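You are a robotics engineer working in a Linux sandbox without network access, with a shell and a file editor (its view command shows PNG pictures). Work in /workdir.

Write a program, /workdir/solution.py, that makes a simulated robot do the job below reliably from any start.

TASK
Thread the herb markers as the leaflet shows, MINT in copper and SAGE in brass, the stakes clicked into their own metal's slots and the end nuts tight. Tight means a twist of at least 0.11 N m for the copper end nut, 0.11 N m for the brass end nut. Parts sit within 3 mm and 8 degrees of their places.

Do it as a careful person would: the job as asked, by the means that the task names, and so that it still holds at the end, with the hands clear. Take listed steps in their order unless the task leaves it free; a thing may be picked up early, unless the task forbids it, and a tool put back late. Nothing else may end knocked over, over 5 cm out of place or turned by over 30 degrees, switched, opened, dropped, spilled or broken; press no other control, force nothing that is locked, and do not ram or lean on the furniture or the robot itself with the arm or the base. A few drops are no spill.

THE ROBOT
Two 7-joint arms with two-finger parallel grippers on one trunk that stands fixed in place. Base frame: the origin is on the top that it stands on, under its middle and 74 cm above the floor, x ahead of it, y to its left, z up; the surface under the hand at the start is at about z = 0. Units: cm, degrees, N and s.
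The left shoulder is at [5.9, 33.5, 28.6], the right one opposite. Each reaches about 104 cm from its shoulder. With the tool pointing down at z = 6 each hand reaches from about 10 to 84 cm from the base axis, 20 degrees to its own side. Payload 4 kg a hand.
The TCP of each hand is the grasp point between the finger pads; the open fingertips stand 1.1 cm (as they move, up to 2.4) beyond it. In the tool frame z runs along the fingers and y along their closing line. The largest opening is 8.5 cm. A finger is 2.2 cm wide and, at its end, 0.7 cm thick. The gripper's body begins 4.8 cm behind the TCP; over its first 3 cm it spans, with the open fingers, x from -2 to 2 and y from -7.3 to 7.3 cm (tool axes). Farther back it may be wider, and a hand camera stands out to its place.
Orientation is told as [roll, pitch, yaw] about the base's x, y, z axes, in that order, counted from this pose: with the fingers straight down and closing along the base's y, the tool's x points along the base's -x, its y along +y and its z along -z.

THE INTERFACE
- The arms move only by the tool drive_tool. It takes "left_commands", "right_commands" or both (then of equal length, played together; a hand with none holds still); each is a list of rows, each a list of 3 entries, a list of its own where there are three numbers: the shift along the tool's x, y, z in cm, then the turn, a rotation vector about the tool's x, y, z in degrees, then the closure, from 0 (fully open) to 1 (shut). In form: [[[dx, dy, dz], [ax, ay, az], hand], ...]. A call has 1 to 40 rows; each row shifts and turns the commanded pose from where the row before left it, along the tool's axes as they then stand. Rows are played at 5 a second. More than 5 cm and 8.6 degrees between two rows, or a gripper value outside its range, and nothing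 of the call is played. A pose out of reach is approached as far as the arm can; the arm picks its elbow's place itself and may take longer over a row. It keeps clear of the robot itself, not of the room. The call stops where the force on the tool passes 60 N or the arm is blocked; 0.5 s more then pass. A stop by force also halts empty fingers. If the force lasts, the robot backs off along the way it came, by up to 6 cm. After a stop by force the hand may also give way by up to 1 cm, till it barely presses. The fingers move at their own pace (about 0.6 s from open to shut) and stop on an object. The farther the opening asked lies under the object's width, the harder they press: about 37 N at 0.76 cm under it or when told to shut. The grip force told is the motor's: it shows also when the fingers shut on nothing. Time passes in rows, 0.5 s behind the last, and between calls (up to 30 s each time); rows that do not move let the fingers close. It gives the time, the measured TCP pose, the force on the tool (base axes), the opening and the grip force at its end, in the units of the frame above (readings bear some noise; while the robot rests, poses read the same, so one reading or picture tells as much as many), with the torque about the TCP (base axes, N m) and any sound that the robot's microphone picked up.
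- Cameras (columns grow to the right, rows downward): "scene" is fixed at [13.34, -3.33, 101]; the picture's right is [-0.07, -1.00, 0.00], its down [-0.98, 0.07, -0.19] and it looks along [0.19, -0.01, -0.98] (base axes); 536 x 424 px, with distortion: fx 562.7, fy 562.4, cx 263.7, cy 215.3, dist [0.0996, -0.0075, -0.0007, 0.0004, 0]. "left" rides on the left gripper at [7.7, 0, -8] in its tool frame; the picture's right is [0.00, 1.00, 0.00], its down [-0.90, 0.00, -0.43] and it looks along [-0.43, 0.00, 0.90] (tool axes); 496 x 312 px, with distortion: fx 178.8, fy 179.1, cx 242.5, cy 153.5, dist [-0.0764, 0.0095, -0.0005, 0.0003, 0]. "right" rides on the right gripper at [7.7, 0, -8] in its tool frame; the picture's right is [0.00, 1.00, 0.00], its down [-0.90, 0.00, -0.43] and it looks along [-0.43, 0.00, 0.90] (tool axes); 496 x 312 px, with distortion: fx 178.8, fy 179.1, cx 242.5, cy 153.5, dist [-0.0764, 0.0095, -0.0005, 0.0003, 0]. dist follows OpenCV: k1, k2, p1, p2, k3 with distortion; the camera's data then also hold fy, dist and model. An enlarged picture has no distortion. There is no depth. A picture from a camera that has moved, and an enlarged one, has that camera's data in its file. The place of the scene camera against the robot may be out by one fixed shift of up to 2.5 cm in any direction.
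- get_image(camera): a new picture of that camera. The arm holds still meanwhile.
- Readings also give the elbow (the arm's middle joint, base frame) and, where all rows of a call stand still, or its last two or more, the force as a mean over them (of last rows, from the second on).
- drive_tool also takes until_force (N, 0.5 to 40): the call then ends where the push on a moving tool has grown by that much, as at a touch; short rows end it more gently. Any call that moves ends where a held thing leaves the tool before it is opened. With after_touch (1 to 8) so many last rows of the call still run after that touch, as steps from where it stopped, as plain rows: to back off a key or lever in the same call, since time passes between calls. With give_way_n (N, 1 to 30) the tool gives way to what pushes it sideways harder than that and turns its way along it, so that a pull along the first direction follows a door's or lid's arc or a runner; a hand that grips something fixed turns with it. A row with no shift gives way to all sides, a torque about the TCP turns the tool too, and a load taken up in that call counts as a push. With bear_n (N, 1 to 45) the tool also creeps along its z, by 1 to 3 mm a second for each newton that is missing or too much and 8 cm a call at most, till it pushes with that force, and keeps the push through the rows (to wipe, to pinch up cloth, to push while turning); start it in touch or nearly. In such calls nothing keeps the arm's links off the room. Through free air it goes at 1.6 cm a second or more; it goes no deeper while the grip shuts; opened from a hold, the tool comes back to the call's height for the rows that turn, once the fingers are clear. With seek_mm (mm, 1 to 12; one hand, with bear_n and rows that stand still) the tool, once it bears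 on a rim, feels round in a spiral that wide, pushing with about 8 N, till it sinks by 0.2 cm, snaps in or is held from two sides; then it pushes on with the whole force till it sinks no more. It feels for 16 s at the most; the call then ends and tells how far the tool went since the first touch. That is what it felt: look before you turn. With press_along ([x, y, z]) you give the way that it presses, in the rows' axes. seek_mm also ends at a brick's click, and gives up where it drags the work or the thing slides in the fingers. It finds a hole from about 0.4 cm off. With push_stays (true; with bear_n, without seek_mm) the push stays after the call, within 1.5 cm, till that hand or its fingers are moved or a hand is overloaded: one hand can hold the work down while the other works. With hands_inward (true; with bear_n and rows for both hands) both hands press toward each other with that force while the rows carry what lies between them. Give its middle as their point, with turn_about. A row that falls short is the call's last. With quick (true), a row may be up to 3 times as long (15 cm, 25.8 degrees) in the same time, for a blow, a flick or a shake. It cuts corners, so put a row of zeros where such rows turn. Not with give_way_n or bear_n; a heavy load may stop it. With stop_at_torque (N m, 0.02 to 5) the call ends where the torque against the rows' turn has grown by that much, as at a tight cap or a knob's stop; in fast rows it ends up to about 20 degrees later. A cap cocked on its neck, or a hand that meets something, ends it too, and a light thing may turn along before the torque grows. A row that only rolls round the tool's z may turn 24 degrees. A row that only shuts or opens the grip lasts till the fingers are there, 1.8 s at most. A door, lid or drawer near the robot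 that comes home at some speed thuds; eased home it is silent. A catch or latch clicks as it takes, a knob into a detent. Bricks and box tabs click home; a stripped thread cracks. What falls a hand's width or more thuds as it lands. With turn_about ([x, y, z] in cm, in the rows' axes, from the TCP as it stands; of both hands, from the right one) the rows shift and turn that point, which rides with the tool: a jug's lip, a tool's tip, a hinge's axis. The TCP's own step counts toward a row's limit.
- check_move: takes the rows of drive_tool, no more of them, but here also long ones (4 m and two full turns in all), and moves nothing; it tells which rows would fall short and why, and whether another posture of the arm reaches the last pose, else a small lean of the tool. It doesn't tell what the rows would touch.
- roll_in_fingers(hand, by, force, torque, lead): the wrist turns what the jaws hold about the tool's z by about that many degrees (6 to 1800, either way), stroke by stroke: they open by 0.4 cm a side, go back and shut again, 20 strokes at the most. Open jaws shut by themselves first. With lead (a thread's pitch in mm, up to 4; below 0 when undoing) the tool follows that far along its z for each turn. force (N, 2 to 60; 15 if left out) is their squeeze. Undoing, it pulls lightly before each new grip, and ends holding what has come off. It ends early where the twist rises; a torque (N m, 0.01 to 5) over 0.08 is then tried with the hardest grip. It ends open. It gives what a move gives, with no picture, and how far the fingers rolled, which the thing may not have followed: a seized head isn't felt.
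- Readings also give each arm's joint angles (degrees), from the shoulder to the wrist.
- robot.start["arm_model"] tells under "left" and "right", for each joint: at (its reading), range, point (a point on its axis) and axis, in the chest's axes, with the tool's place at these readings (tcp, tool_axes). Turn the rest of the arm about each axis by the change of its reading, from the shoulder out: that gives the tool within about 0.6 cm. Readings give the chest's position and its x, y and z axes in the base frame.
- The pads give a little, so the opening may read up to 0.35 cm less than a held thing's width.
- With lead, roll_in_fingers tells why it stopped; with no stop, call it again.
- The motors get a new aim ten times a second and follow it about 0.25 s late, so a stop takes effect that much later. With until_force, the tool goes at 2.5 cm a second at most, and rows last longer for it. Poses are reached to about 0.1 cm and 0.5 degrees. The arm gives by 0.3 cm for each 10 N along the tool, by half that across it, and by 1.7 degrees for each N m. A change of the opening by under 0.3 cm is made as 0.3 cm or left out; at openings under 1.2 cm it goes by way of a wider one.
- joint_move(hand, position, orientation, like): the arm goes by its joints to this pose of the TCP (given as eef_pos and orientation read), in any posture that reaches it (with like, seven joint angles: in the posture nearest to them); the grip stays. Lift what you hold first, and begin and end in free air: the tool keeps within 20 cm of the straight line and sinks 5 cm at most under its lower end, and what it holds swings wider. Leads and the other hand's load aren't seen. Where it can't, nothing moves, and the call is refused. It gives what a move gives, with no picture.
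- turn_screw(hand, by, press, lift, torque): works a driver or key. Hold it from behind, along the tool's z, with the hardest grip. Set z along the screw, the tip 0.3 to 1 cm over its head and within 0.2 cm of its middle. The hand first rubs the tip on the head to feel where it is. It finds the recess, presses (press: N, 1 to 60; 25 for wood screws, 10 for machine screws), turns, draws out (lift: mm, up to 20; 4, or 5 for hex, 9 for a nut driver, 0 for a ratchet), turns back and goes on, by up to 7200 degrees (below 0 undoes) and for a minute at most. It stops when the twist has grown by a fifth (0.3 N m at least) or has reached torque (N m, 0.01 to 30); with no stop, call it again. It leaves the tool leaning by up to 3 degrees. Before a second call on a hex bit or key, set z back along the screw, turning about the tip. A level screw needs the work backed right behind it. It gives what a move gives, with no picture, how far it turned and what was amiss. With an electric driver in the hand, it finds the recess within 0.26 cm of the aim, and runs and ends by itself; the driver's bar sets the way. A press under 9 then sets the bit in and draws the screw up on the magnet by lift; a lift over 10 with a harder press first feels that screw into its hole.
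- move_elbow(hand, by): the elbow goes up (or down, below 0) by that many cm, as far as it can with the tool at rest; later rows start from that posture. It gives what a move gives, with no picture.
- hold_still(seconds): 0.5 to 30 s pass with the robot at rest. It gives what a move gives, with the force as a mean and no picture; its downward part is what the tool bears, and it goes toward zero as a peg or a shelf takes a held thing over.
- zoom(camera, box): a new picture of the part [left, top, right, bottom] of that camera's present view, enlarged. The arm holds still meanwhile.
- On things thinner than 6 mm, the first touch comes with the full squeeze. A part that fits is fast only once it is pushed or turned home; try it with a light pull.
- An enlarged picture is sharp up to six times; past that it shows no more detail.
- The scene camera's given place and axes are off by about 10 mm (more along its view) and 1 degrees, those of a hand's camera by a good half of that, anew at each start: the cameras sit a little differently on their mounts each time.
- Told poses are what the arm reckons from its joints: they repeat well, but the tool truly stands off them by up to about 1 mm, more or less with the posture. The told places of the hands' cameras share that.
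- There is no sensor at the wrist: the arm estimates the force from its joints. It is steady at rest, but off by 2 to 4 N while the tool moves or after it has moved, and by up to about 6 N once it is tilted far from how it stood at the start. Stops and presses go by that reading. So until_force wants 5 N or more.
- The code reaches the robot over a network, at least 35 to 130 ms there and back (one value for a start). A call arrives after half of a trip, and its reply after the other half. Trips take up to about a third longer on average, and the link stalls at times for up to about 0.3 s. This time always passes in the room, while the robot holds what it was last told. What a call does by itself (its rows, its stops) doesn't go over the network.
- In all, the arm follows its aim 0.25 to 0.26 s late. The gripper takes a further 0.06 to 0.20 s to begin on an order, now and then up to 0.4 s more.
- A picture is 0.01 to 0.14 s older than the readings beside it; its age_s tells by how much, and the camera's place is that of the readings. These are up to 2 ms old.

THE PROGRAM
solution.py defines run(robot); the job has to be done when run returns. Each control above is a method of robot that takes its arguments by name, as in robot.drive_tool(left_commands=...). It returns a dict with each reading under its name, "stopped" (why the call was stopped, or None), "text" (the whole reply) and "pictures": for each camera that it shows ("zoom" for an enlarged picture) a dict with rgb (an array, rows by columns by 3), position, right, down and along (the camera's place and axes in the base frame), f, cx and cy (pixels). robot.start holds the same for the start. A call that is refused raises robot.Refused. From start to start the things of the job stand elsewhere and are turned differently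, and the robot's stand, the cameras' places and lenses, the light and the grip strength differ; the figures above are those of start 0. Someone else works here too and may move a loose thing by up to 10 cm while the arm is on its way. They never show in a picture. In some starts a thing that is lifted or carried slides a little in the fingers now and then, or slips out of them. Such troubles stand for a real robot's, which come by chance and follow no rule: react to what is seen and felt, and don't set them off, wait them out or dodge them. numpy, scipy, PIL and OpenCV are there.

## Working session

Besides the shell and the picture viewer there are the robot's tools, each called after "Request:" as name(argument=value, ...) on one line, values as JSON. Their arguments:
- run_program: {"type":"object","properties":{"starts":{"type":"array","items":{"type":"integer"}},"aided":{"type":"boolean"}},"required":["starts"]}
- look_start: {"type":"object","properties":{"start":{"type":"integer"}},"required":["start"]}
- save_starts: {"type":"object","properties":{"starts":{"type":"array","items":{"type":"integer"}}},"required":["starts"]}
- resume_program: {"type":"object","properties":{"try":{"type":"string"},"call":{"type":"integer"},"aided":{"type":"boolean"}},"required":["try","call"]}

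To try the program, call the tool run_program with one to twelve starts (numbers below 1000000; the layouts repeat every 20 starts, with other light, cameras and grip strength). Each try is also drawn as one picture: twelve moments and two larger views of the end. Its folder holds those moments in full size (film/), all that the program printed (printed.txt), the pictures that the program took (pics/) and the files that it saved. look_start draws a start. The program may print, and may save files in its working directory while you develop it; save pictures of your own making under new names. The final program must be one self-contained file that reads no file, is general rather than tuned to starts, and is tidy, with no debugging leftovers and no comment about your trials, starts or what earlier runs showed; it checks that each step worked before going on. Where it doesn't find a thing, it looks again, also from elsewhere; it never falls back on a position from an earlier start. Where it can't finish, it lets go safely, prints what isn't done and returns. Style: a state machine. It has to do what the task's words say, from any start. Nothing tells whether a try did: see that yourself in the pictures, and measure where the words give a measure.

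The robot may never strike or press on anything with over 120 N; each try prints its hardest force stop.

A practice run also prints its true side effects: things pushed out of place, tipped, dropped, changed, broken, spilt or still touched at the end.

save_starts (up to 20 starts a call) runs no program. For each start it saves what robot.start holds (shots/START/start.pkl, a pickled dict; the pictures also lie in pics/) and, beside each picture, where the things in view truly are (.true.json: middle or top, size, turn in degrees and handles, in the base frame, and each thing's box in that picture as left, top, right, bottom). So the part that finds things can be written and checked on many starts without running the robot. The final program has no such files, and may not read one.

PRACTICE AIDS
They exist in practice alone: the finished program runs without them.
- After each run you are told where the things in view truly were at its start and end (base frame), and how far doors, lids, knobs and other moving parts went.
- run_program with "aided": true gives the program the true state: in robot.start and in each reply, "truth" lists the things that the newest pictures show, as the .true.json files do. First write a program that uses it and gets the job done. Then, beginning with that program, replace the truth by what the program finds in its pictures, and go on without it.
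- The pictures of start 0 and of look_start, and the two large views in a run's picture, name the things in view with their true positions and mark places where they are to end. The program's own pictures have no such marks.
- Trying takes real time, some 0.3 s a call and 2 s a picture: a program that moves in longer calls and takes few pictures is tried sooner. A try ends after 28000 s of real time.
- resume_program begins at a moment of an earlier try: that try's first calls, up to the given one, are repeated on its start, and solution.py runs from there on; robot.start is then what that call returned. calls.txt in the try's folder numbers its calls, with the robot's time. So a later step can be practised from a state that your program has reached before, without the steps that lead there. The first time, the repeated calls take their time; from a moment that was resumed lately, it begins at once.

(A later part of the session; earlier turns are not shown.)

```bash
cd /workdir && ls && wc -l dev/*.py
```

```text
__pycache__
build.sh
data
dev
e1.py
e2.py
e3.py
e4.py
e5.py
ed.py
lib.py
mkresume.py
mock.py
montage.py
moves.py
off.py
pics
runs
shots
show.py
solution.py
start0
summ.py
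t1.py
t10.py
t11.py
t12.py
t13.py
t14.py
t15.py
t16.py
t17.py
t18.py
t19.py
t2.py
t20.py
t21.py
t22.py
t23.py
t24.py
t25.py
t26.py
t27.py
t28.py
t3.py
t30.py
t31.py
t32.py
t33.py
t34.py
t35.py
t36.py
t37.py
t38.py
t39.py
t4.py
t40.py
t41.py
t42.py
t43.py
t44.py
t45.py
t46.py
t47.py
t48.py
t49.py
t5.py
t50.py
t51.py
t52.py
t53.py
t6.py
t7.py
t8.py
t9.py
tr.sh
v
    84 dev/a_geom.py
    63 dev/b_arm.py
   104 dev/c_room.py
   101 dev/d_view.py
   193 dev/e_fit.py
   263 dev/f_rig.py
    60 dev/g_shapes.py
    47 dev/h_calib.py
    92 dev/i_survey.py
   286 dev/j_parts.py
   198 dev/k_bench.py
   184 dev/l_plan.py
   623 dev/m_job.py
    34 dev/x0.py
    41 dev/x1.py
    48 dev/x2.py
    52 dev/x3.py
    40 dev/x4.py
     6 dev/x5.py
    16 dev/x6.py
    40 dev/x_dev.py
   109 dev/x_log.py
     1 dev/x_res.py
     2 dev/x_resume.py
  2687 total
```

```bash
cd /workdir && cat dev/a_*.py dev/b_*.py dev/c_*.py
```

```text
"""Threads the herb markers: MINT on the copper stake, SAGE on the brass one.

Lengths are in cm, angles in degrees and forces in N. Poses are 4 x 4 matrices.
"""
import collections
import enum
import itertools

import cv2
import numpy as np
from numpy.linalg import inv as inverse
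from scipy import ndimage, optimize
from scipy.spatial.transform import Rotation

X, Y, Z = np.eye(3)
HANDS = ("left", "right")
OTHER = {"left": "right", "right": "left"}


# ---------------------------------------------------------------- geometry

def unit(v):
    v = np.asarray(v, float)
    return v / np.maximum(np.linalg.norm(v, axis=-1, keepdims=True), 1e-12)


def turn(axis, degrees):
    """The rotation matrix (or matrices) for a turn about an axis."""
    return Rotation.from_rotvec(np.multiply.outer(np.radians(degrees), unit(axis))).as_matrix()


def pose(rotation=np.eye(3), place=(0.0, 0.0, 0.0)):
    out = np.eye(4)
    out[:3, :3], out[:3, 3] = rotation, place
    return out


def carry(frame, points):
    return np.asarray(points, float) @ frame[:3, :3].T + frame[:3, 3]


def shifted(frame, by):
    return pose(frame[:3, :3], frame[:3, 3] + by)


def nudge(step):
    """The pose for a small step: a shift, then a rotation vector in radians."""
    return pose(Rotation.from_rotvec(step[3:]).as_matrix(), step[:3])


def angle_between(a, b):
    return float(np.degrees(np.arccos(np.clip(unit(a) @ unit(b), -1, 1))))


def turn_between(a, b):
    return float(np.degrees(Rotation.from_matrix(a[:3, :3].T @ b[:3, :3]).magnitude()))


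def heading(v):
    return float(np.degrees(np.arctan2(v[1], v[0])))


def wrap(degrees, period=360.0):
    return (degrees + period / 2) % period - period / 2


def swing(a, b):
    """The shortest rotation that takes direction a to direction b."""
    axis = np.cross(a, b)
    if np.linalg.norm(axis) < 1e-9:
        axis = np.cross(a, X if abs(unit(a)[0]) < 0.9 else Y)
    return turn(axis, angle_between(a, b))


def grid(*axes):
    return np.stack(np.meshgrid(*axes, indexing="ij"), -1).reshape(-1, len(axes))


DOWN = np.diag([-1.0, 1.0, -1.0])


def downward(yaw, lean=0.0):
    """A tool orientation with the fingers down; a lean above 0 raises the camera's side."""
    return turn(Z, yaw) @ DOWN @ turn(Y, lean)


# ---------------------------------------------------------------- the arms' kinematics

class Arm:
    """An arm as a chain of turns about z, y, z, y, z, y, z from its stretched-up posture."""

    def __init__(self, model, chest):
        points, axes = carry(chest, model["point"]), unit(model["axis"]) @ chest[:3, :3].T
        points = np.vstack([points, carry(chest, model["tcp"])])
        for i, reading in enumerate(model["at"]):
            undo = turn(axes[i], -reading)
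            points[i + 1:] = (points[i + 1:] - points[i]) @ undo.T + points[i]
            axes[i + 1:] = axes[i + 1:] @ undo.T
        self.signs = np.sign(axes.sum(axis=1))
        self.limits = np.array(model["range"], float)
        self.shoulder = np.array([points[0, 0], points[0, 1], points[1, 2]])
        self.links = np.diff(points[[1, 3, 5, 7], 2])
        self.offsets = np.diff(points[[0, 2, 4], 1])
        self.side = np.sign(self.shoulder[1])

    def forward(self, joints):
        """Elbows, wrists and tool poses for rows of joint angles."""
        a = np.atleast_2d(joints) * self.signs
        base = turn(Z, a[:, 0])
        upper = base @ turn(Y, a[:, 1]) @ turn(Z, a[:, 2])
        lower = upper @ turn(Y, a[:, 3])
        hand = lower @ turn(Z, a[:, 4]) @ turn(Y, a[:, 5]) @ turn(Z, a[:, 6] + 180)
        elbows = self.shoulder + self.offsets[0] * base[:, :, 1] + self.links[0] * upper[:, :, 2]
        wrists = elbows + self.offsets[1] * upper[:, :, 1] + self.links[1] * lower[:, :, 2]
        tools = np.tile(np.eye(4), (len(a), 1, 1))
        tools[:, :3, :3], tools[:, :3, 3] = hand, wrists + self.links[2] * hand[:, :, 2]
        return elbows, wrists, tools

    def postures(self, tool, swivels):
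        """Joint angles for a tool pose, one row for each outward swivel of the elbow."""
        first, second, last = self.links
        swivels = -self.side * np.radians(swivels)[:, None]
        wrist = reach = np.tile(tool[:3, 3] - last * tool[:3, 2] - self.shoulder, (len(swivels), 1))
        for _ in range(2):
            far, line = np.linalg.norm(reach, axis=1, keepdims=True), unit(reach)
            along = np.clip((far ** 2 + first ** 2 - second ** 2) / (2 * far * first), -1, 1)
            up = unit(Z - line * line[:, 2:])
            out = np.cos(swivels) * up + np.sin(swivels) * np.cross(line, up)
            upper_z, hinge = along * line + np.sqrt(1 - along ** 2) * out, np.cross(out, line)
            reach = wrist - self.offsets[0] * unit(np.cross(Z, upper_z)) - self.offsets[1] * hinge
        bend = np.degrees(np.arccos(np.clip((far ** 2 - first ** 2 - second ** 2) / (2 * first * second), -1, 1)))
        upper = np.stack([np.cross(hinge, upper_z), hinge, upper_z], axis=-1)
        hand = (upper @ turn(Y, bend[:, 0])).transpose(0, 2, 1) @ tool[:3, :3] @ turn(Z, 180)
        return np.hstack([self.zyz(upper), bend, self.zyz(hand)]) * self.signs

    @staticmethod
    def zyz(m):
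        return np.degrees(np.stack([np.arctan2(m[:, 1, 2], m[:, 0, 2]), np.arccos(np.clip(m[:, 2, 2], -1, 1)),
                                    np.arctan2(m[:, 2, 1], -m[:, 2, 0])], axis=-1))

    def slack(self, joints):
        """How many degrees each joint has to spare."""
        return np.minimum(joints - self.limits[:, 0], self.limits[:, 1] - joints)

    def wrist_room(self, joints):
        """How many degrees the wrist can still roll about the tool's z."""
        return self.limits[6, 1] - joints[6] * self.signs[6]


# ---------------------------------------------------------------- room to move in

class Block:
    """A box with rounded edges; with zero sides it is a capsule or a ball."""

    def __init__(self, frame, half, radius=0.0):
        self.frame, self.half, self.radius = frame, np.array(half, float), radius

    @classmethod
    def between(cls, low, high, frame=np.eye(4), radius=0.0):
        low, high = np.array(low, float), np.array(high, float)
        return cls(frame @ pose(place=(low + high) / 2), np.abs(high - low) / 2, radius)

    @classmethod
    def capsule(cls, a, b, radius):
        a, b = np.array(a, float), np.array(b, float)
        return cls(pose(swing(Z, b - a), (a + b) / 2), (0, 0, np.linalg.norm(b - a) / 2), radius)

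    def moved(self, frame):
        return Block(frame @ self.frame, self.half, self.radius)

    def distance(self, points):
        over = np.abs((points - self.frame[:3, 3]) @ self.frame[:3, :3]) - self.half
        return np.linalg.norm(np.maximum(over, 0), axis=-1) + np.minimum(over.max(axis=-1), 0) - self.radius

    def hides(self, eye, points):
        """Which of the points lie behind or in this block as seen from the eye."""
        back, half = inverse(self.frame), self.half + self.radius
        start = carry(back, eye)
        rays = carry(back, points) - start
        rays[np.abs(rays) < 1e-9] = 1e-9
        a, b = (-half - start) / rays, (half - start) / rays
        enters, leaves = np.minimum(a, b).max(axis=-1), np.maximum(a, b).min(axis=-1)
        return (enters < leaves) & (enters < 1) & (leaves > 0)


OPEN = 8.5
PAD_HALF, PAD_THICK = 1.1, 0.75
PALM = -4.8
CAMERA = np.array([7.7, 0.0, -8.0])


def fingertip(gap):
    """How far the fingertips stand beyond the TCP at an opening."""
    return 5.7 * np.sqrt(1 - (gap / 11.4 - 0.105) ** 2) - 3.28


def hand_balls(gap):
    """The hand as rows of x, y, z and radius in the tool frame."""
    tip, inner = fingertip(gap), gap / 2
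    pad = grid(np.linspace(-PAD_HALF, PAD_HALF, 5), (inner, inner + PAD_THICK),
               tip - np.array([0, 0.4, 0.9, 1.5, 2.2, 3.0]), [0.0])
    knuckle, elbow = np.array([0, inner + 1.1, tip - 4.3, 1.1]), np.array([0, 4.6 + 0.15 * gap, -6.5, 1.5])
    link = np.linspace(knuckle, elbow, 4)
    half = np.vstack([pad, link + (0.7, 0, 0, 0), link - (0.7, 0, 0, 0),
                      [(0, 1.2, -6.9, 2.1), (0, 3.4, -7.5, 2.1), (6.0, 2.4, -15.7, 2.8)]])
    body = [(8.4, 0, -9.9, 2.4), (5.5, 0, -11, 2.0), (-3.6, 0, -10.5, 2.2), (0, 0, -11.5, 4.1)]
    wrist = [(0, 0, z, 4.6) for z in (-16, -21, -26)]
    return np.vstack([half, half * (1, -1, 1, 1), body, wrist])


def hand_blocks(gap):
    """The hand and wrist as an obstacle for the other arm."""
    tip, outer = fingertip(gap), gap / 2 + PAD_THICK
    return [Block.between((-PAD_HALF, -outer, tip), (PAD_HALF, outer, tip - 3.5)),
            Block.between((-1, -outer - 1.5, tip - 4.2), (1, outer + 1.5, -5), radius=1.0),
            Block.between((-1, -6.3, -5.5), (1, 6.3, -9), radius=1.0),
            Block.between((0, -2.5, -10), (8.4, 2.5, -16), radius=2.5), Block.capsule((0, 0, -11), (0, 0, -31), 5)]


def hand_screens(gap):
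    """Blocks that cover what the hand hides from its own camera."""
    tip, inner = fingertip(gap), gap / 2
    blocks = [Block.between((-2.1, -7.5, -10), (2.1, 7.5, PALM + 0.1))]
    for side in (1, -1):
        blocks += [Block.between((-1.17, side * (inner + 0.04), tip + 0.07), (1.17, side * (inner + 0.9), tip - 3.8)),
                   Block.between((-2.0, side * (inner - 0.1), tip - 3.7), (2.0, side * (inner + 4.5), PALM))]
    return blocks


def clearance(balls, blocks):
    """The least distance from rows of balls (the last two axes) to any of the blocks."""
    gaps = [(block.distance(balls[..., :3]) - balls[..., 3]).min(axis=-1) for block in blocks]
    return np.min(gaps, axis=0) if gaps else np.full(balls.shape[:-2], 99.0)


def place_balls(frames, balls):
    frames = np.asarray(frames).reshape(-1, 4, 4)
    centres = balls[:, :3] @ frames[:, :3, :3].transpose(0, 2, 1) + frames[:, None, :3, 3]
    return np.concatenate([centres, np.broadcast_to(balls[:, 3:], centres.shape[:2] + (1,))], axis=-1)


def arm_balls(arm, joints):
    """The outer half of the upper arm, the forearm and the wrist, for rows of joint angles."""
    elbows, wrists, _ = arm.forward(joints)
    upper = np.linspace((arm.shoulder + elbows) / 2, elbows, 4, axis=1)
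    centres = np.concatenate([upper, np.linspace(elbows, wrists, 7, axis=1)[:, 1:]], axis=1)
    return np.concatenate([centres, np.full(centres.shape[:2] + (1,), 5.5)], axis=-1)


TABLE = Block.between((-60, -150, -20), (150, 150, 0))
TRUNK = [Block.capsule((-2, 0, 0), (-2, 0, 110), 4.0), Block.between((-10, -4.5, 0), (7, 4.5, 13))]
```

```bash
cd /workdir && cat dev/f_*.py
```

```text
# ---------------------------------------------------------------- moving and looking

class Setback(Exception):
    """A step did not work; it may be tried again."""


class Refusal(Setback):
    """The robot would not carry out a call."""


SWIVELS = np.arange(-50.0, 81.0, 10.0)
NO_LOAD = np.zeros((0, 4))


class Rig:
    """The robot with its last readings, the poses it was told to hold and the things around it."""

    def __init__(self, robot):
        self.robot, self.state = robot, robot.start
        chest = pose(np.array(self.state["chest axes"]).T, self.state["chest position"])
        self.arms = {h: Arm(self.state["arm_model"][h], chest) for h in HANDS}
        self.eyes = {h: Eye(inverse(self.tool(h)) @ camera_pose(self.state["pictures"][h])) for h in HANDS}
        self.aims = {h: self.tool(h) for h in HANDS}
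        self.closures = dict.fromkeys(HANDS, 0.0)
        self.loads = dict.fromkeys(HANDS, NO_LOAD)
        self.met = {h: [] for h in HANDS}
        self.things, self.screens, self.sounds = {}, [], ""
        self.lenses = {h: self.view(h, self.state["pictures"][h]) for h in HANDS}

    def call(self, name, **arguments):
        try:
            self.state = {**self.state, **getattr(self.robot, name)(**arguments)}
        except self.robot.Refused as refusal:
            raise Refusal(f"{name} was refused: {refusal}") from refusal
        self.sounds += "".join(line for line in self.state["text"].splitlines() if line.startswith("heard"))
        return self.state

    def tool(self, hand):
        turned = Rotation.from_euler("xyz", self.state[f"{hand}_orientation"], degrees=True)
        return pose(turned.as_matrix() @ DOWN, self.state[f"{hand}_eef_pos"])

    def joints(self, hand):
        return np.array(self.state[f"{hand}_joint angles"], float)

    def gap(self, hand):
        return float(self.state[f"{hand}_finger_gap"])

    def force(self, hand):
        return np.array(self.state[f"{hand}_wrist_force"], float)

    # --- what is in the way

    def robot_blocks(self, hand, with_load=False):
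        """The trunk, both arms' feet and the other arm."""
        other = OTHER[hand]
        arm, tool = self.arms[other], self.tool(other)
        elbow, wrist, _ = (a[0] for a in arm.forward(self.joints(other)))
        feet = [Block.capsule(a.shoulder * (1, 1, 0), a.shoulder, 5.5) for a in self.arms.values()]
        limbs = [Block.capsule(arm.shoulder, elbow, 6), Block.capsule(elbow, wrist, 6)]
        load = [Block(pose(place=ball[:3]), (0, 0, 0), ball[3]) for ball in self.loads[other]]
        return TRUNK + feet + limbs + [block.moved(tool) for block in hand_blocks(self.gap(other)) + load * with_load]

    def blocks(self, but=()):
        return [block for name, blocks in self.things.items() if name not in but for block in blocks]

    def hand_room(self, hand, tools, gap=None, but=(), load=None):
        """The least clearance of the hand and its load at each of the tool poses."""
        balls = hand_balls(self.gap(hand) if gap is None else gap)
        balls = place_balls(tools, np.vstack([balls, self.loads[hand] if load is None else load]))
        return np.minimum(clearance(balls, self.blocks(but)), clearance(balls, self.robot_blocks(hand, True)) - 0.3)

    def arm_room(self, hand, joints):
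        return clearance(arm_balls(self.arms[hand], joints), self.blocks() + self.robot_blocks(hand))

    def posture(self, hand, tools):
        """The best joint angles for the first of the poses that serve for all of them, and their cost."""
        arm = self.arms[hand]
        options = np.stack([arm.postures(tool, SWIVELS) for tool in tools])
        slack = arm.slack(options).min(axis=0)
        room = self.arm_room(hand, options.reshape(-1, 7)).reshape(len(tools), -1).min(axis=0)
        jumps = np.abs(options - options[0]).max(axis=(0, 2))
        lift, twist = options[..., 1].min(axis=0), options[..., 5].min(axis=0)
        fit = (slack >= (10, 6, 10, 2.5, 10, 5, 10)).all(axis=1) & (room > 1) & (jumps < 100) & (twist > 12)
        cost = (np.maximum(1 - slack / (30, 20, 30, 10, 30, 20, 40), 0) ** 2).sum(axis=1) * 3
        cost += ((SWIVELS - 25) / 50) ** 2 + np.maximum(1 - room / 6, 0)
        cost += np.maximum(1 - lift / 15, 0) + np.maximum(1 - twist / 35, 0)
        cost += np.abs(options[0] - self.joints(hand)).max(axis=1) / 300
        cost += sum(3 * (np.abs(options - joints)[..., :6].max(axis=2).min(axis=0) < 20) for joints in self.met[hand])
        best = int(np.argmin(np.where(fit, cost, np.inf)))
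        return (options[0, best], float(cost[best])) if fit[best] else (None, np.inf)

    # --- moves

    def settle(self, hand, aim):
        """Keeps the commanded pose unless the tool has ended elsewhere."""
        tool = self.tool(hand)
        near = np.linalg.norm(tool[:3, 3] - aim[:3, 3]) < 0.1 and turn_between(tool, aim) < 0.45
        self.aims[hand] = aim if near else tool

    def drive(self, hand, rows, **options):
        self.call("drive_tool", **{f"{hand}_commands": rows}, **options)

    def rest_rows(self, hand, count):
        return [[[0.0] * 3, [0.0] * 3, self.closures[hand]]] * count

    def glide(self, hand, goal, step=2.5, **options):
        """A straight move; tells whether it got there."""
        start = self.aims[hand]
        shift = goal[:3, 3] - start[:3, 3]
        twist = Rotation.from_matrix(start[:3, :3].T @ goal[:3, :3]).as_rotvec()
        count = int(np.clip(np.ceil(max(np.linalg.norm(shift) / step, np.degrees(np.linalg.norm(twist)) / 6)), 1, 40))
        axes = start[:3, :3] @ Rotation.from_rotvec(np.outer(np.arange(count) / count, twist)).as_matrix()
        self.drive(hand, [[(shift @ a / count).tolist(), np.degrees(twist / count).tolist(), self.closures[hand]]
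                          for a in axes], **options)
        self.settle(hand, goal)
        tool = self.tool(hand)
        return not self.state["stopped"] and np.linalg.norm(tool[:3, 3] - goal[:3, 3]) < 0.4

    def go(self, hand, goal, step=2.5):
        """A straight move through free air; if the arm meets something, it goes back and shuns that posture."""
        start = self.aims[hand]
        if not self.glide(hand, goal, step) and (self.state["stopped"] or not self.glide(hand, goal, step)):
            reason = self.state["stopped"] or "out of reach"
            self.met[hand].append(self.joints(hand))
            self.glide(hand, start, step)
            raise Setback(f"the {hand} hand did not get to its goal: {reason}")

    def grip(self, hand, gap):
        self.closures[hand] = float(np.clip(1 - gap / OPEN, 0, 1))
        self.drive(hand, self.rest_rows(hand, 1))
        return self.gap(hand)

    def path_is_free(self, hand, start, end):
        """Whether the arm can turn its joints evenly from one posture to another."""
        path = np.linspace(start, end, 8 + int(np.abs(end - start).max() / 2))
        tools = self.arms[hand].forward(path)[2]
        room = np.minimum(self.hand_room(hand, tools), self.arm_room(hand, path))
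        places = tools[:, :3, 3]
        from_ends = np.minimum(np.linalg.norm(places - places[0], axis=1) + 2 * room[0],
                               np.linalg.norm(places - places[-1], axis=1) + 2 * room[-1])
        return bool((room >= np.minimum(from_ends / 2 - 0.3, 2.5)).all())

    def route(self, hand, goal, posture):
        """Postures to pass through, ending with the given one."""
        start, here = self.joints(hand), self.tool(hand)
        if self.path_is_free(hand, start, posture):
            return [posture]
        arm, stops = self.arms[hand], []
        middle = arm.forward((start + posture) / 2)[2][0]
        for height, frame in itertools.product((22, 30, 38), (goal, here, middle)):
            raised = shifted(frame, Z * max(height - frame[2, 3], 3))
            stops.append(self.posture(hand, [raised])[0])
        for yaw in (0, 90, -90, 180):
            stops.append(self.posture(hand, [pose(downward(yaw), (32, 17 * arm.side, 34))])[0])
        stops = [stop for stop in stops if stop is not None]
        firsts = [stop for stop in stops if self.path_is_free(hand, start, stop)]
        lasts = [stop for stop in stops if self.path_is_free(hand, stop, posture)]
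        pairs = sorted(itertools.product(firsts, lasts), key=lambda pair: 20 * (pair[0] is not pair[1]) + sum(
            np.abs(a - b).max() for a, b in zip((start, *pair), (*pair, posture))))
        for first, last in pairs:
            if first is last:
                return [first, posture]
            if self.path_is_free(hand, first, last):
                return [first, last, posture]
        raise Setback(f"there is no free way for the {hand} arm")

    def joint_move(self, hand, goal, posture):
        """Gives the reason if the move was stopped."""
        angles = Rotation.from_matrix(goal[:3, :3] @ DOWN).as_euler("xyz", degrees=True)
        self.call("joint_move", hand=hand, position=goal[:3, 3].tolist(), orientation=angles.tolist(), like=posture.tolist())
        self.settle(hand, goal)
        return self.state["stopped"]

    def turn_joints(self, hand, start, end, goal=None):
        """Turns the joints evenly, in stages so short that the robot has no cause to choose another way."""
        tools = self.arms[hand].forward(np.linspace(start, end, 21))[2]
        goal, places = tools[-1] if goal is None else goal, tools[:, :3, 3]
        stray = np.linalg.norm(places - np.linspace(places[0], places[-1], 21), axis=1).max()
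        if stray < 14 and min(places[0, 2], places[-1, 2]) - places[:, 2].min() < 3.5:
            try:
                reason = self.joint_move(hand, goal, end)
            except Refusal:
                if np.abs(end - start).max() < 15:
                    raise
            else:
                if not reason:
                    return
                self.met[hand] += [self.joints(hand), end]
                self.joint_move(hand, tools[0], start)
                raise Setback(f"the {hand} arm did not get to its goal: {reason}")
        self.turn_joints(hand, start, (start + end) / 2)
        self.turn_joints(hand, (start + end) / 2, end, goal)

    def travel(self, hand, goal, posture=None):
        """Takes the tool to a pose, round whatever is in the way."""
        posture = self.posture(hand, [goal])[0] if posture is None else posture
        if posture is None:
            raise Setback(f"the {hand} arm cannot reach its goal")
        for stop in self.route(hand, goal, posture):
            self.turn_joints(hand, self.joints(hand), stop, goal if stop is posture else None)

    def park(self, hand):
        """Takes a hand to its own side, out of the other's way."""
        place = (40, 40 * self.arms[hand].side, 32)
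        if np.linalg.norm(self.tool(hand)[:3, 3] - place) > 3:
            goals = [pose(downward(yaw), place) for yaw in range(0, 360, 30)]
            self.travel(hand, min(goals, key=lambda goal: self.posture(hand, [goal])[1]))

    def choose(self, hand, options):
        """Of options given as a cost and tool poses, the cheapest that the arm reaches: its poses and a posture."""
        best = (np.inf, None, None)
        for cost, tools in sorted(options, key=lambda option: option[0]):
            if cost >= best[0]:
                break
            posture, strain = self.posture(hand, tools)
            best = min(best, (cost + strain, tools, posture), key=lambda row: row[0])
        if best[1] is None:
            raise Setback(f"the {hand} arm finds no pose for its next move")
        return best[1:]

    # --- pictures

    def view(self, hand, picture):
        tool = self.tool(hand)
        fingers = [screen.moved(tool) for screen in hand_screens(self.gap(hand))]
        return View(picture, self.eyes[hand], tool, fingers + self.robot_blocks(hand) + self.screens)

    def look_round(self, hand):
        return self.view(hand, self.call("get_image", camera=hand)["pictures"][hand])

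    def look(self, hand, points, spare=0.0):
        """An enlarged picture that takes in the points with so many cm to spare."""
        lens, points = self.lenses[hand], np.atleast_2d(points)
        local = carry(inverse(self.tool(hand) @ lens.eye.mount @ lens.eye.error), points)
        at = np.clip(lens.pixels(local), 0, lens.size)
        extent = np.ptp(at, axis=0) + 2 * spare * lens.focal[0] / max(np.linalg.norm(local, axis=1).min(), 1.0)
        size = lens.size * np.clip((extent / lens.size).max(), 1 / 6, 1)
        corner = np.clip((at.min(axis=0) + at.max(axis=0) - size) / 2, 0, lens.size - size)
        box = [int(round(v)) for v in (*corner, *(corner + size))]
        return self.view(hand, self.call("zoom", camera=hand, box=box)["pictures"]["zoom"])

    @staticmethod
    def viewpoint(target, distance, yaw, lean=0.0, aside=0.0):
        """The tool pose from which the camera sees a target clear of the fingers."""
        rotation = downward(yaw, lean)
        return pose(rotation, np.asarray(target) - rotation @ (CAMERA + distance * unit((-0.2, 0, 1)) + aside * Y))

    def take_vantage(self, hand, target, distance, lean=0.0, asides=(0,), shunned=()):
        """Goes where the camera sees a target, unlike the shunned poses; gives the poses that are so far aside."""
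        self.park(OTHER[hand])
        options, around = [], target + 1.2 * grid((-1, 1), (-1, 1), (0, 0.7))
        for yaw, more in itertools.product(range(0, 360, 45), (0, 15, -15, 30, -30)):
            tools = [self.viewpoint(target, distance, yaw, lean + more, aside) for aside in asides]
            if self.hand_room(hand, tools).min() > 2:
                hidden = np.mean([np.any([screen.hides(carry(tool, CAMERA), around)
                                          for screen in self.screens + self.robot_blocks(hand)], axis=0) for tool in tools])
                repeats = sum(turn_between(tools[0], tool) < 60 for tool in shunned)
                options.append((abs(more) / 30 + 6 * hidden + 2 * repeats, tools))
        tools, posture = self.choose(hand, options)
        self.travel(hand, tools[0], posture)
        return tools
```

```bash
cd /workdir && sed -n 1,330p dev/m_job.py
```

```text
# ---------------------------------------------------------------- the job

Step = collections.namedtuple("Step", "metal kind")
STEPS = [Step(metal, None) for metal in WORDS] + [Step(metal, GLASS_BEAD) for metal in WORDS]
STEPS += [Step(metal, CUBES[WORDS[metal][-layer]]) for layer in (1, 2, 3, 4) for metal in ("brass", "copper")]
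STEPS += [Step(metal, NUTS[metal]) for metal in WORDS]

OVERVIEWS = np.array([(30, 23, 0), (30, -23, 0), (31, 0, 0), (21, 12, 0), (21, -12, 0), (43, 14, 0), (43, -14, 0),
                      (24, 34, 0), (24, -38, 0), (42, 34, 0), (42, -38, 0)], float)
CALIBRATION_VIEWS = ((-45, 0, 7), (-135, 0, -7), (-180, 25, 0), (-225, 0, 7), (-90, -20, -7), (0, 20, 0), (45, 0, -7))
OVER_RODS = JIG_TOP + ROD_TIP + 6.5
TOUCH, HARDEST_PUSH = 6.0, 50.0
NUT_TORQUE, NUT_PITCH = 0.17, 0.8
TWIST_ALLOWANCE = 1.5
MOST_SETBACKS = 12

State = enum.Enum("State", "SURVEY CALIBRATE NEXT_STEP SEARCH FIND_STAKE PICK_STAKE HAND_OVER INSERT PRESS "
                           "RETAKE FIND_PART PICK_PART SET_DOWN THREAD START_NUT TIGHTEN CHECK SQUARE RECOVER "
                           "WITHDRAW END")


class Hold:
    """What the working hand holds: the thing's pose in the tool frame and its width between the pads."""

    def __init__(self, frame, width):
        self.frame, self.width = frame, width


class Job:
    """A state machine: each state is the method of the same name, which gives the state that follows."""

    def __init__(self, robot):
        self.rig = Rig(robot)
        self.bench = Bench(self.rig)
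        self.steps = list(STEPS)
        self.overviews, self.wide_views = [], list(self.rig.lenses.values())
        self.uncalibrated = list(HANDS)
        self.hand, self.hold, self.spot = HANDS[0], None, None
        self.ways_out = {}
        self.last_seen = self.on_rod = None
        self.placed = self.tight = False
        self.setbacks = self.searches = self.misses = self.checks = 0
        self.failed = State.SURVEY

    def run(self, state=State.SURVEY):
        while state is not State.END:
            try:
                state = getattr(self, state.name.lower())()
            except Setback as setback:
                print(f"{state.name}: {setback}")
                self.setbacks += 1
                self.failed = self.failed if state is State.RECOVER else state
                state = State.END if self.setbacks > MOST_SETBACKS + 3 else State.RECOVER
        for step in self.steps:
            print(f"Not done: {self.describe(step)}")

    @staticmethod
    def describe(step):
        return f"{step.kind.name} on the {step.metal} stake" if step.kind else f"{step.metal} stake in its slot"

    @property
    def step(self):
        return self.steps[0]

    @property
    def finding(self):
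        return State.FIND_PART if self.step.kind else State.FIND_STAKE

    def hand_for(self, place):
        return "left" if place[1] > self.bench.jig[1, 3] / 2 else "right"

    # --- holding

    def take_hold(self, frame, width):
        self.hold = Hold(frame, width)
        self.rig.loads[self.hand] = np.array([[*frame[:3, 3], 1.3]]) if self.step.kind else stake_balls(frame)

    def end_hold(self):
        self.rig.loads[self.hand], self.hold = NO_LOAD, None

    def held_pose(self):
        return self.rig.tool(self.hand) @ self.hold.frame

    def slipped_out(self):
        return self.rig.gap(self.hand) < 0.55 * self.hold.width

    def check_hold(self):
        if self.slipped_out():
            raise Setback("it has slipped out of the fingers")

    def measure_hold(self, leeway=0.07):
        """Looks at how a part or a hanging stake sits in the fingers; tells whether it was to be seen."""
        self.check_hold()
        frame, kind = self.held_pose(), self.step.kind
        if kind:
            found = in_fingers(kind, frame, self.rig.look(self.hand, frame[:3, 3], 2.0), leeway)
        else:
            found = hanging_stake(frame, self.rig.look(self.hand, carry(frame, np.outer((-BLADE, 2), Z)), 1.0))
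        if found is not None:
            self.take_hold(inverse(self.rig.tool(self.hand)) @ found, self.hold.width)
        return found is not None

    def carry_to(self, goal, posture):
        self.rig.travel(self.hand, goal, posture)
        self.check_hold()

    def routing(self):
        """The state that deals with what is held."""
        if self.misses >= 2:
            return State.SET_DOWN
        if not self.step.kind:
            return State.INSERT if self.hold.width < 1 else State.HAND_OVER
        return State.THREAD if readiness(self.step.kind, self.hold.frame, self.hold.width) <= 1 else State.SET_DOWN

    # --- close quarters

    def mark_way_out(self, hand, direction, goal):
        self.ways_out[hand] = (direction, goal[:3, 3] @ direction)

    def come_out(self, hand):
        """Takes a hand back from close quarters into free air."""
        if hand in self.ways_out:
            (direction, level), here = self.ways_out[hand], self.rig.aims[hand]
            self.rig.go(hand, shifted(here, direction * max(level - here[:3, 3] @ direction, 0)), 2.0)
            del self.ways_out[hand]

    def feel_to(self, hand, goal, step, slack=0.0):
        """A slow move that ends at a touch; tells whether it came within the slack of its goal."""
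        arrived = self.rig.glide(hand, goal, step, until_force=TOUCH)
        return arrived or np.linalg.norm(self.rig.tool(hand)[:3, 3] - goal[:3, 3]) < slack

    def seek(self):
        """Feels round for the hole or slot under what the hand holds."""
        rig, hand = self.rig, self.hand
        down = rig.tool(hand)[:3, :3].T @ -Z
        rig.drive(hand, rig.rest_rows(hand, 5), bear_n=8, seek_mm=4, press_along=down.tolist())
        rig.aims[hand] = rig.tool(hand)

    def mark_placed(self):
        """From here on the thing counts as being on its rod or in its slot, till a check shows otherwise."""
        self.placed, self.checks = True, 0
        self.bench.stacks.setdefault(self.step.metal, [])
        self.bench.publish()
        self.mark_way_out(self.hand, Z, pose(place=Z * OVER_RODS))

    def leave_on_rod(self):
        """Lets go of what has been put in its place and lifts the hand off the rod."""
        self.mark_placed()
        self.rig.grip(self.hand, 3.0)
        self.end_hold()
        self.come_out(self.hand)
        return State.CHECK

    # --- looking

    def check_jig(self):
        """Looks at the jig, so that the next moves go by where it stands now."""
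        moved = self.bench.track_jig(self.rig.look(self.hand, carry(self.bench.jig, JIG_CORNERS), 1.0))
        if moved is None:
            moved = self.bench.track_jig(self.rig.look_round(self.hand))
        if moved is None or moved > 1.5:
            raise Setback("the jig is not where it was")

    def overview(self, middle):
        hand = "left" if middle[1] >= 0 else "right"
        tool = self.rig.viewpoint(middle, 45, 0, 11)
        self.rig.park(OTHER[hand])
        if self.rig.posture(hand, [tool])[0] is None or self.rig.hand_room(hand, tool)[0] < 2:
            tool = self.rig.take_vantage(hand, middle, 40, 11)[0]
        else:
            self.rig.travel(hand, tool)
        corners = grid((-21, 21), (-30, 30), [0.0]) @ turn(Z, heading(tool[:3, 0])).T
        return hand, self.rig.look(hand, middle + corners)

    def look_in_stereo(self, points, spare, shunned=()):
        first, second = self.rig.take_vantage(self.hand, np.mean(points, axis=0), 21, 0, (-7, 7), shunned)
        views = [self.rig.look(self.hand, points, spare)]
        self.rig.go(self.hand, second)
        return views + [self.rig.look(self.hand, points, spare)]

    # --- states: getting to know the bench

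    def survey(self):
        for middle in OVERVIEWS[len(self.overviews):max(len(self.overviews) + 1, 3)]:
            hand, view = self.overview(middle)
            self.overviews.append(view)
            self.wide_views.append(self.rig.look_round(hand))
        self.bench.find_fixtures(self.overviews, self.wide_views)
        return State.CALIBRATE

    def calibrate(self):
        rig, bench, hand, views = self.rig, self.bench, self.uncalibrated[0], []
        rig.park(OTHER[hand])
        rig.screens = bench.leaflet
        for yaw, lean, aside in CALIBRATION_VIEWS:
            tool = rig.viewpoint(bench.jig[:3, 3], 20, yaw + 15 * rig.arms[hand].side + 20 * self.setbacks, lean, aside)
            if len(views) < 6 and rig.hand_room(hand, tool)[0] > 2 and rig.posture(hand, [tool])[0] is not None:
                rig.travel(hand, tool)
                views.append(rig.look(hand, carry(bench.jig, JIG_CORNERS), 1.5))
        jig = settle_eye(views, bench.jig)
        if jig is None:
            bench.track_jig(self.overview(bench.jig[:3, 3] * (1, 1, 0))[1])
            raise Setback("the views of the jig do not agree")
        self.uncalibrated.pop(0)
        bench.jig = copper_first(jig, views)
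        bench.publish()
        if self.uncalibrated:
            return State.CALIBRATE
        bench.find_surroundings(self.overviews, self.wide_views)
        for view, middle in zip(self.overviews, OVERVIEWS):
            view.screens += rig.screens
            bench.take_in(view, middle, [ON_RAILS])
        return State.NEXT_STEP

    def next_step(self):
        self.setbacks = self.searches = self.misses = 0
        self.last_seen, self.placed, self.tight = None, False, False
        return self.finding if self.steps else State.WITHDRAW

    def search(self):
        """Takes another overview, beginning where the thing was last seen."""
        middles = list(OVERVIEWS)
        if self.last_seen is not None:
            last = np.clip(self.last_seen, (20, -36, 0), (44, 32, 0))
            middles = [last] + sorted(middles, key=lambda middle: np.linalg.norm(middle - last))
        if self.searches >= len(middles):
            print(f"Nothing is to be found for: {self.describe(self.step)}")
            return State.WITHDRAW
        middle, self.searches = middles[self.searches], self.searches + 1
        view = self.overview(middle)[1]
        if view.frames(carry(self.bench.jig, JIG_CORNERS)).all():
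            self.bench.track_jig(view)
        self.bench.track_boards(view)
        self.bench.take_in(view, middle, [ON_RAILS, 1.2])
        return self.finding

    # --- states: the stakes

    def find_stake(self):
        metal, bench = self.step.metal, self.bench
        if metal not in bench.stakes:
            return State.SEARCH
        guess = bench.stakes[metal]
        self.hand, self.last_seen = self.hand_for(guess[:3, 3]), guess[:3, 3]
        found = locate_stake(metal, guess, self.look_in_stereo(carry(guess, STAKE_ENDS), 1.5))
        del bench.stakes[metal]
        if found is not None:
            bench.stakes[metal] = found
        bench.publish()
        return State.SEARCH if found is None else State.PICK_STAKE

    def pick_stake(self):
        rig, bench, metal = self.rig, self.bench, self.step.metal
        stake = bench.stakes[metal]
        try:
            (hover, tool, _), posture = plan_stake_grasp(rig, self.hand, metal, stake)
        except Setback:
            rig.park(self.hand)
            self.hand = OTHER[self.hand]
            (hover, tool, _), posture = plan_stake_grasp(rig, self.hand, metal, stake)
        hand = self.hand
        rig.grip(hand, 3.2)
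        rig.travel(hand, hover, posture)
        view = rig.look(hand, carry(stake, np.outer((-BLADE, 4), Z)), 1.0)
        seen, share = fit(STAKE, stake, [view], (0.3, 0.3, 0.02, 0.01, 0.01, 1), (0.3, 0.2, 0.1, 0.05), np.eye(3))
        if share < 0.45:
            raise Setback("the stake is not where it was")
        tool = seen @ inverse(stake) @ tool
        self.mark_way_out(hand, Z, shifted(tool, LIFT * Z))
        rig.go(hand, tool @ pose(place=-2.5 * Z))
        if not self.feel_to(hand, tool, 0.5, 0.3):
            raise Setback("the fingers met something on their way to the stake")
        if abs(rig.grip(hand, 0) - 1.8) > 0.3:
            raise Setback("the fingers did not close on the collar")
        self.take_hold(inverse(tool) @ seen, 1.8)
        del bench.stakes[metal]
        bench.publish()
        self.come_out(hand)
        self.searches = 0
        return State.HAND_OVER

    def hand_over(self):
        """The other hand takes the stake's rod end on, so that it can hold the stake upright."""
        rig, giver, taker = self.rig, self.hand, OTHER[self.hand]
        self.check_hold()
        rig.park(taker)
        self.misses += 1
        giving, posture, grasp = plan_hand_over(rig, giver, self.hold.frame)
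        self.carry_to(giving, posture)
        rig.grip(taker, 3.0)
        stake = self.held_pose()
        (before, _), posture = rig.choose(taker, [(0, [stake @ grasp @ pose(place=-9 * Z), stake @ grasp])])
        rig.travel(taker, before, posture)
        self.check_hold()
        stake = offered_stake(stake, rig.look(giver, carry(stake, np.outer((-BLADE, 2), Z)), 1.5),
                              rig.look(taker, carry(stake, STAKE_ENDS), 2.5))
        if stake is None:
            raise Setback("the stake is not to be seen between the fingers")
        self.take_hold(inverse(rig.tool(giver)) @ stake, self.hold.width)
        tool = stake @ grasp
        rig.go(taker, tool @ pose(place=-7.5 * Z))
        self.mark_way_out(taker, -tool[:3, 2], before)
        if not self.feel_to(taker, tool, 0.5, 0.7):
            raise Setback("the fingers met something on their way to the rod")
        if not 0.3 < rig.grip(taker, 0) < 0.7:
            raise Setback("the fingers did not close on the rod")
        self.end_hold()
        self.hand, self.misses, frame = taker, 0, inverse(rig.tool(taker)) @ stake
        self.take_hold(shifted(frame, -frame[1, 3] * Y), 0.48)
        del self.ways_out[taker]
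        self.mark_way_out(giver, -giving[:3, 2], giving @ pose(place=-APPROACH * Z))
        rig.grip(giver, 3.5)
        self.come_out(giver)
        return State.INSERT

    def insert(self):
        rig, bench, hand, metal = self.rig, self.bench, self.hand, self.step.metal
        rig.park(OTHER[hand])
        self.measure_hold()

        def tool_for(yaw, height):
            return bench.seat(metal) @ pose(turn(Z, yaw), Z * height) @ inverse(self.hold.frame)

        options = [(0, [tool_for(yaw, height) for height in (BLADE + 3.5, -0.6)]) for yaw in (0, 180)]
        tools, posture = rig.choose(hand, [option for option in options
                                           if rig.hand_room(hand, option[1], load=NO_LOAD).min() > 0.5])
        yaw = 0 if tools is options[0][1] else 180
        self.carry_to(tools[0], posture)
```

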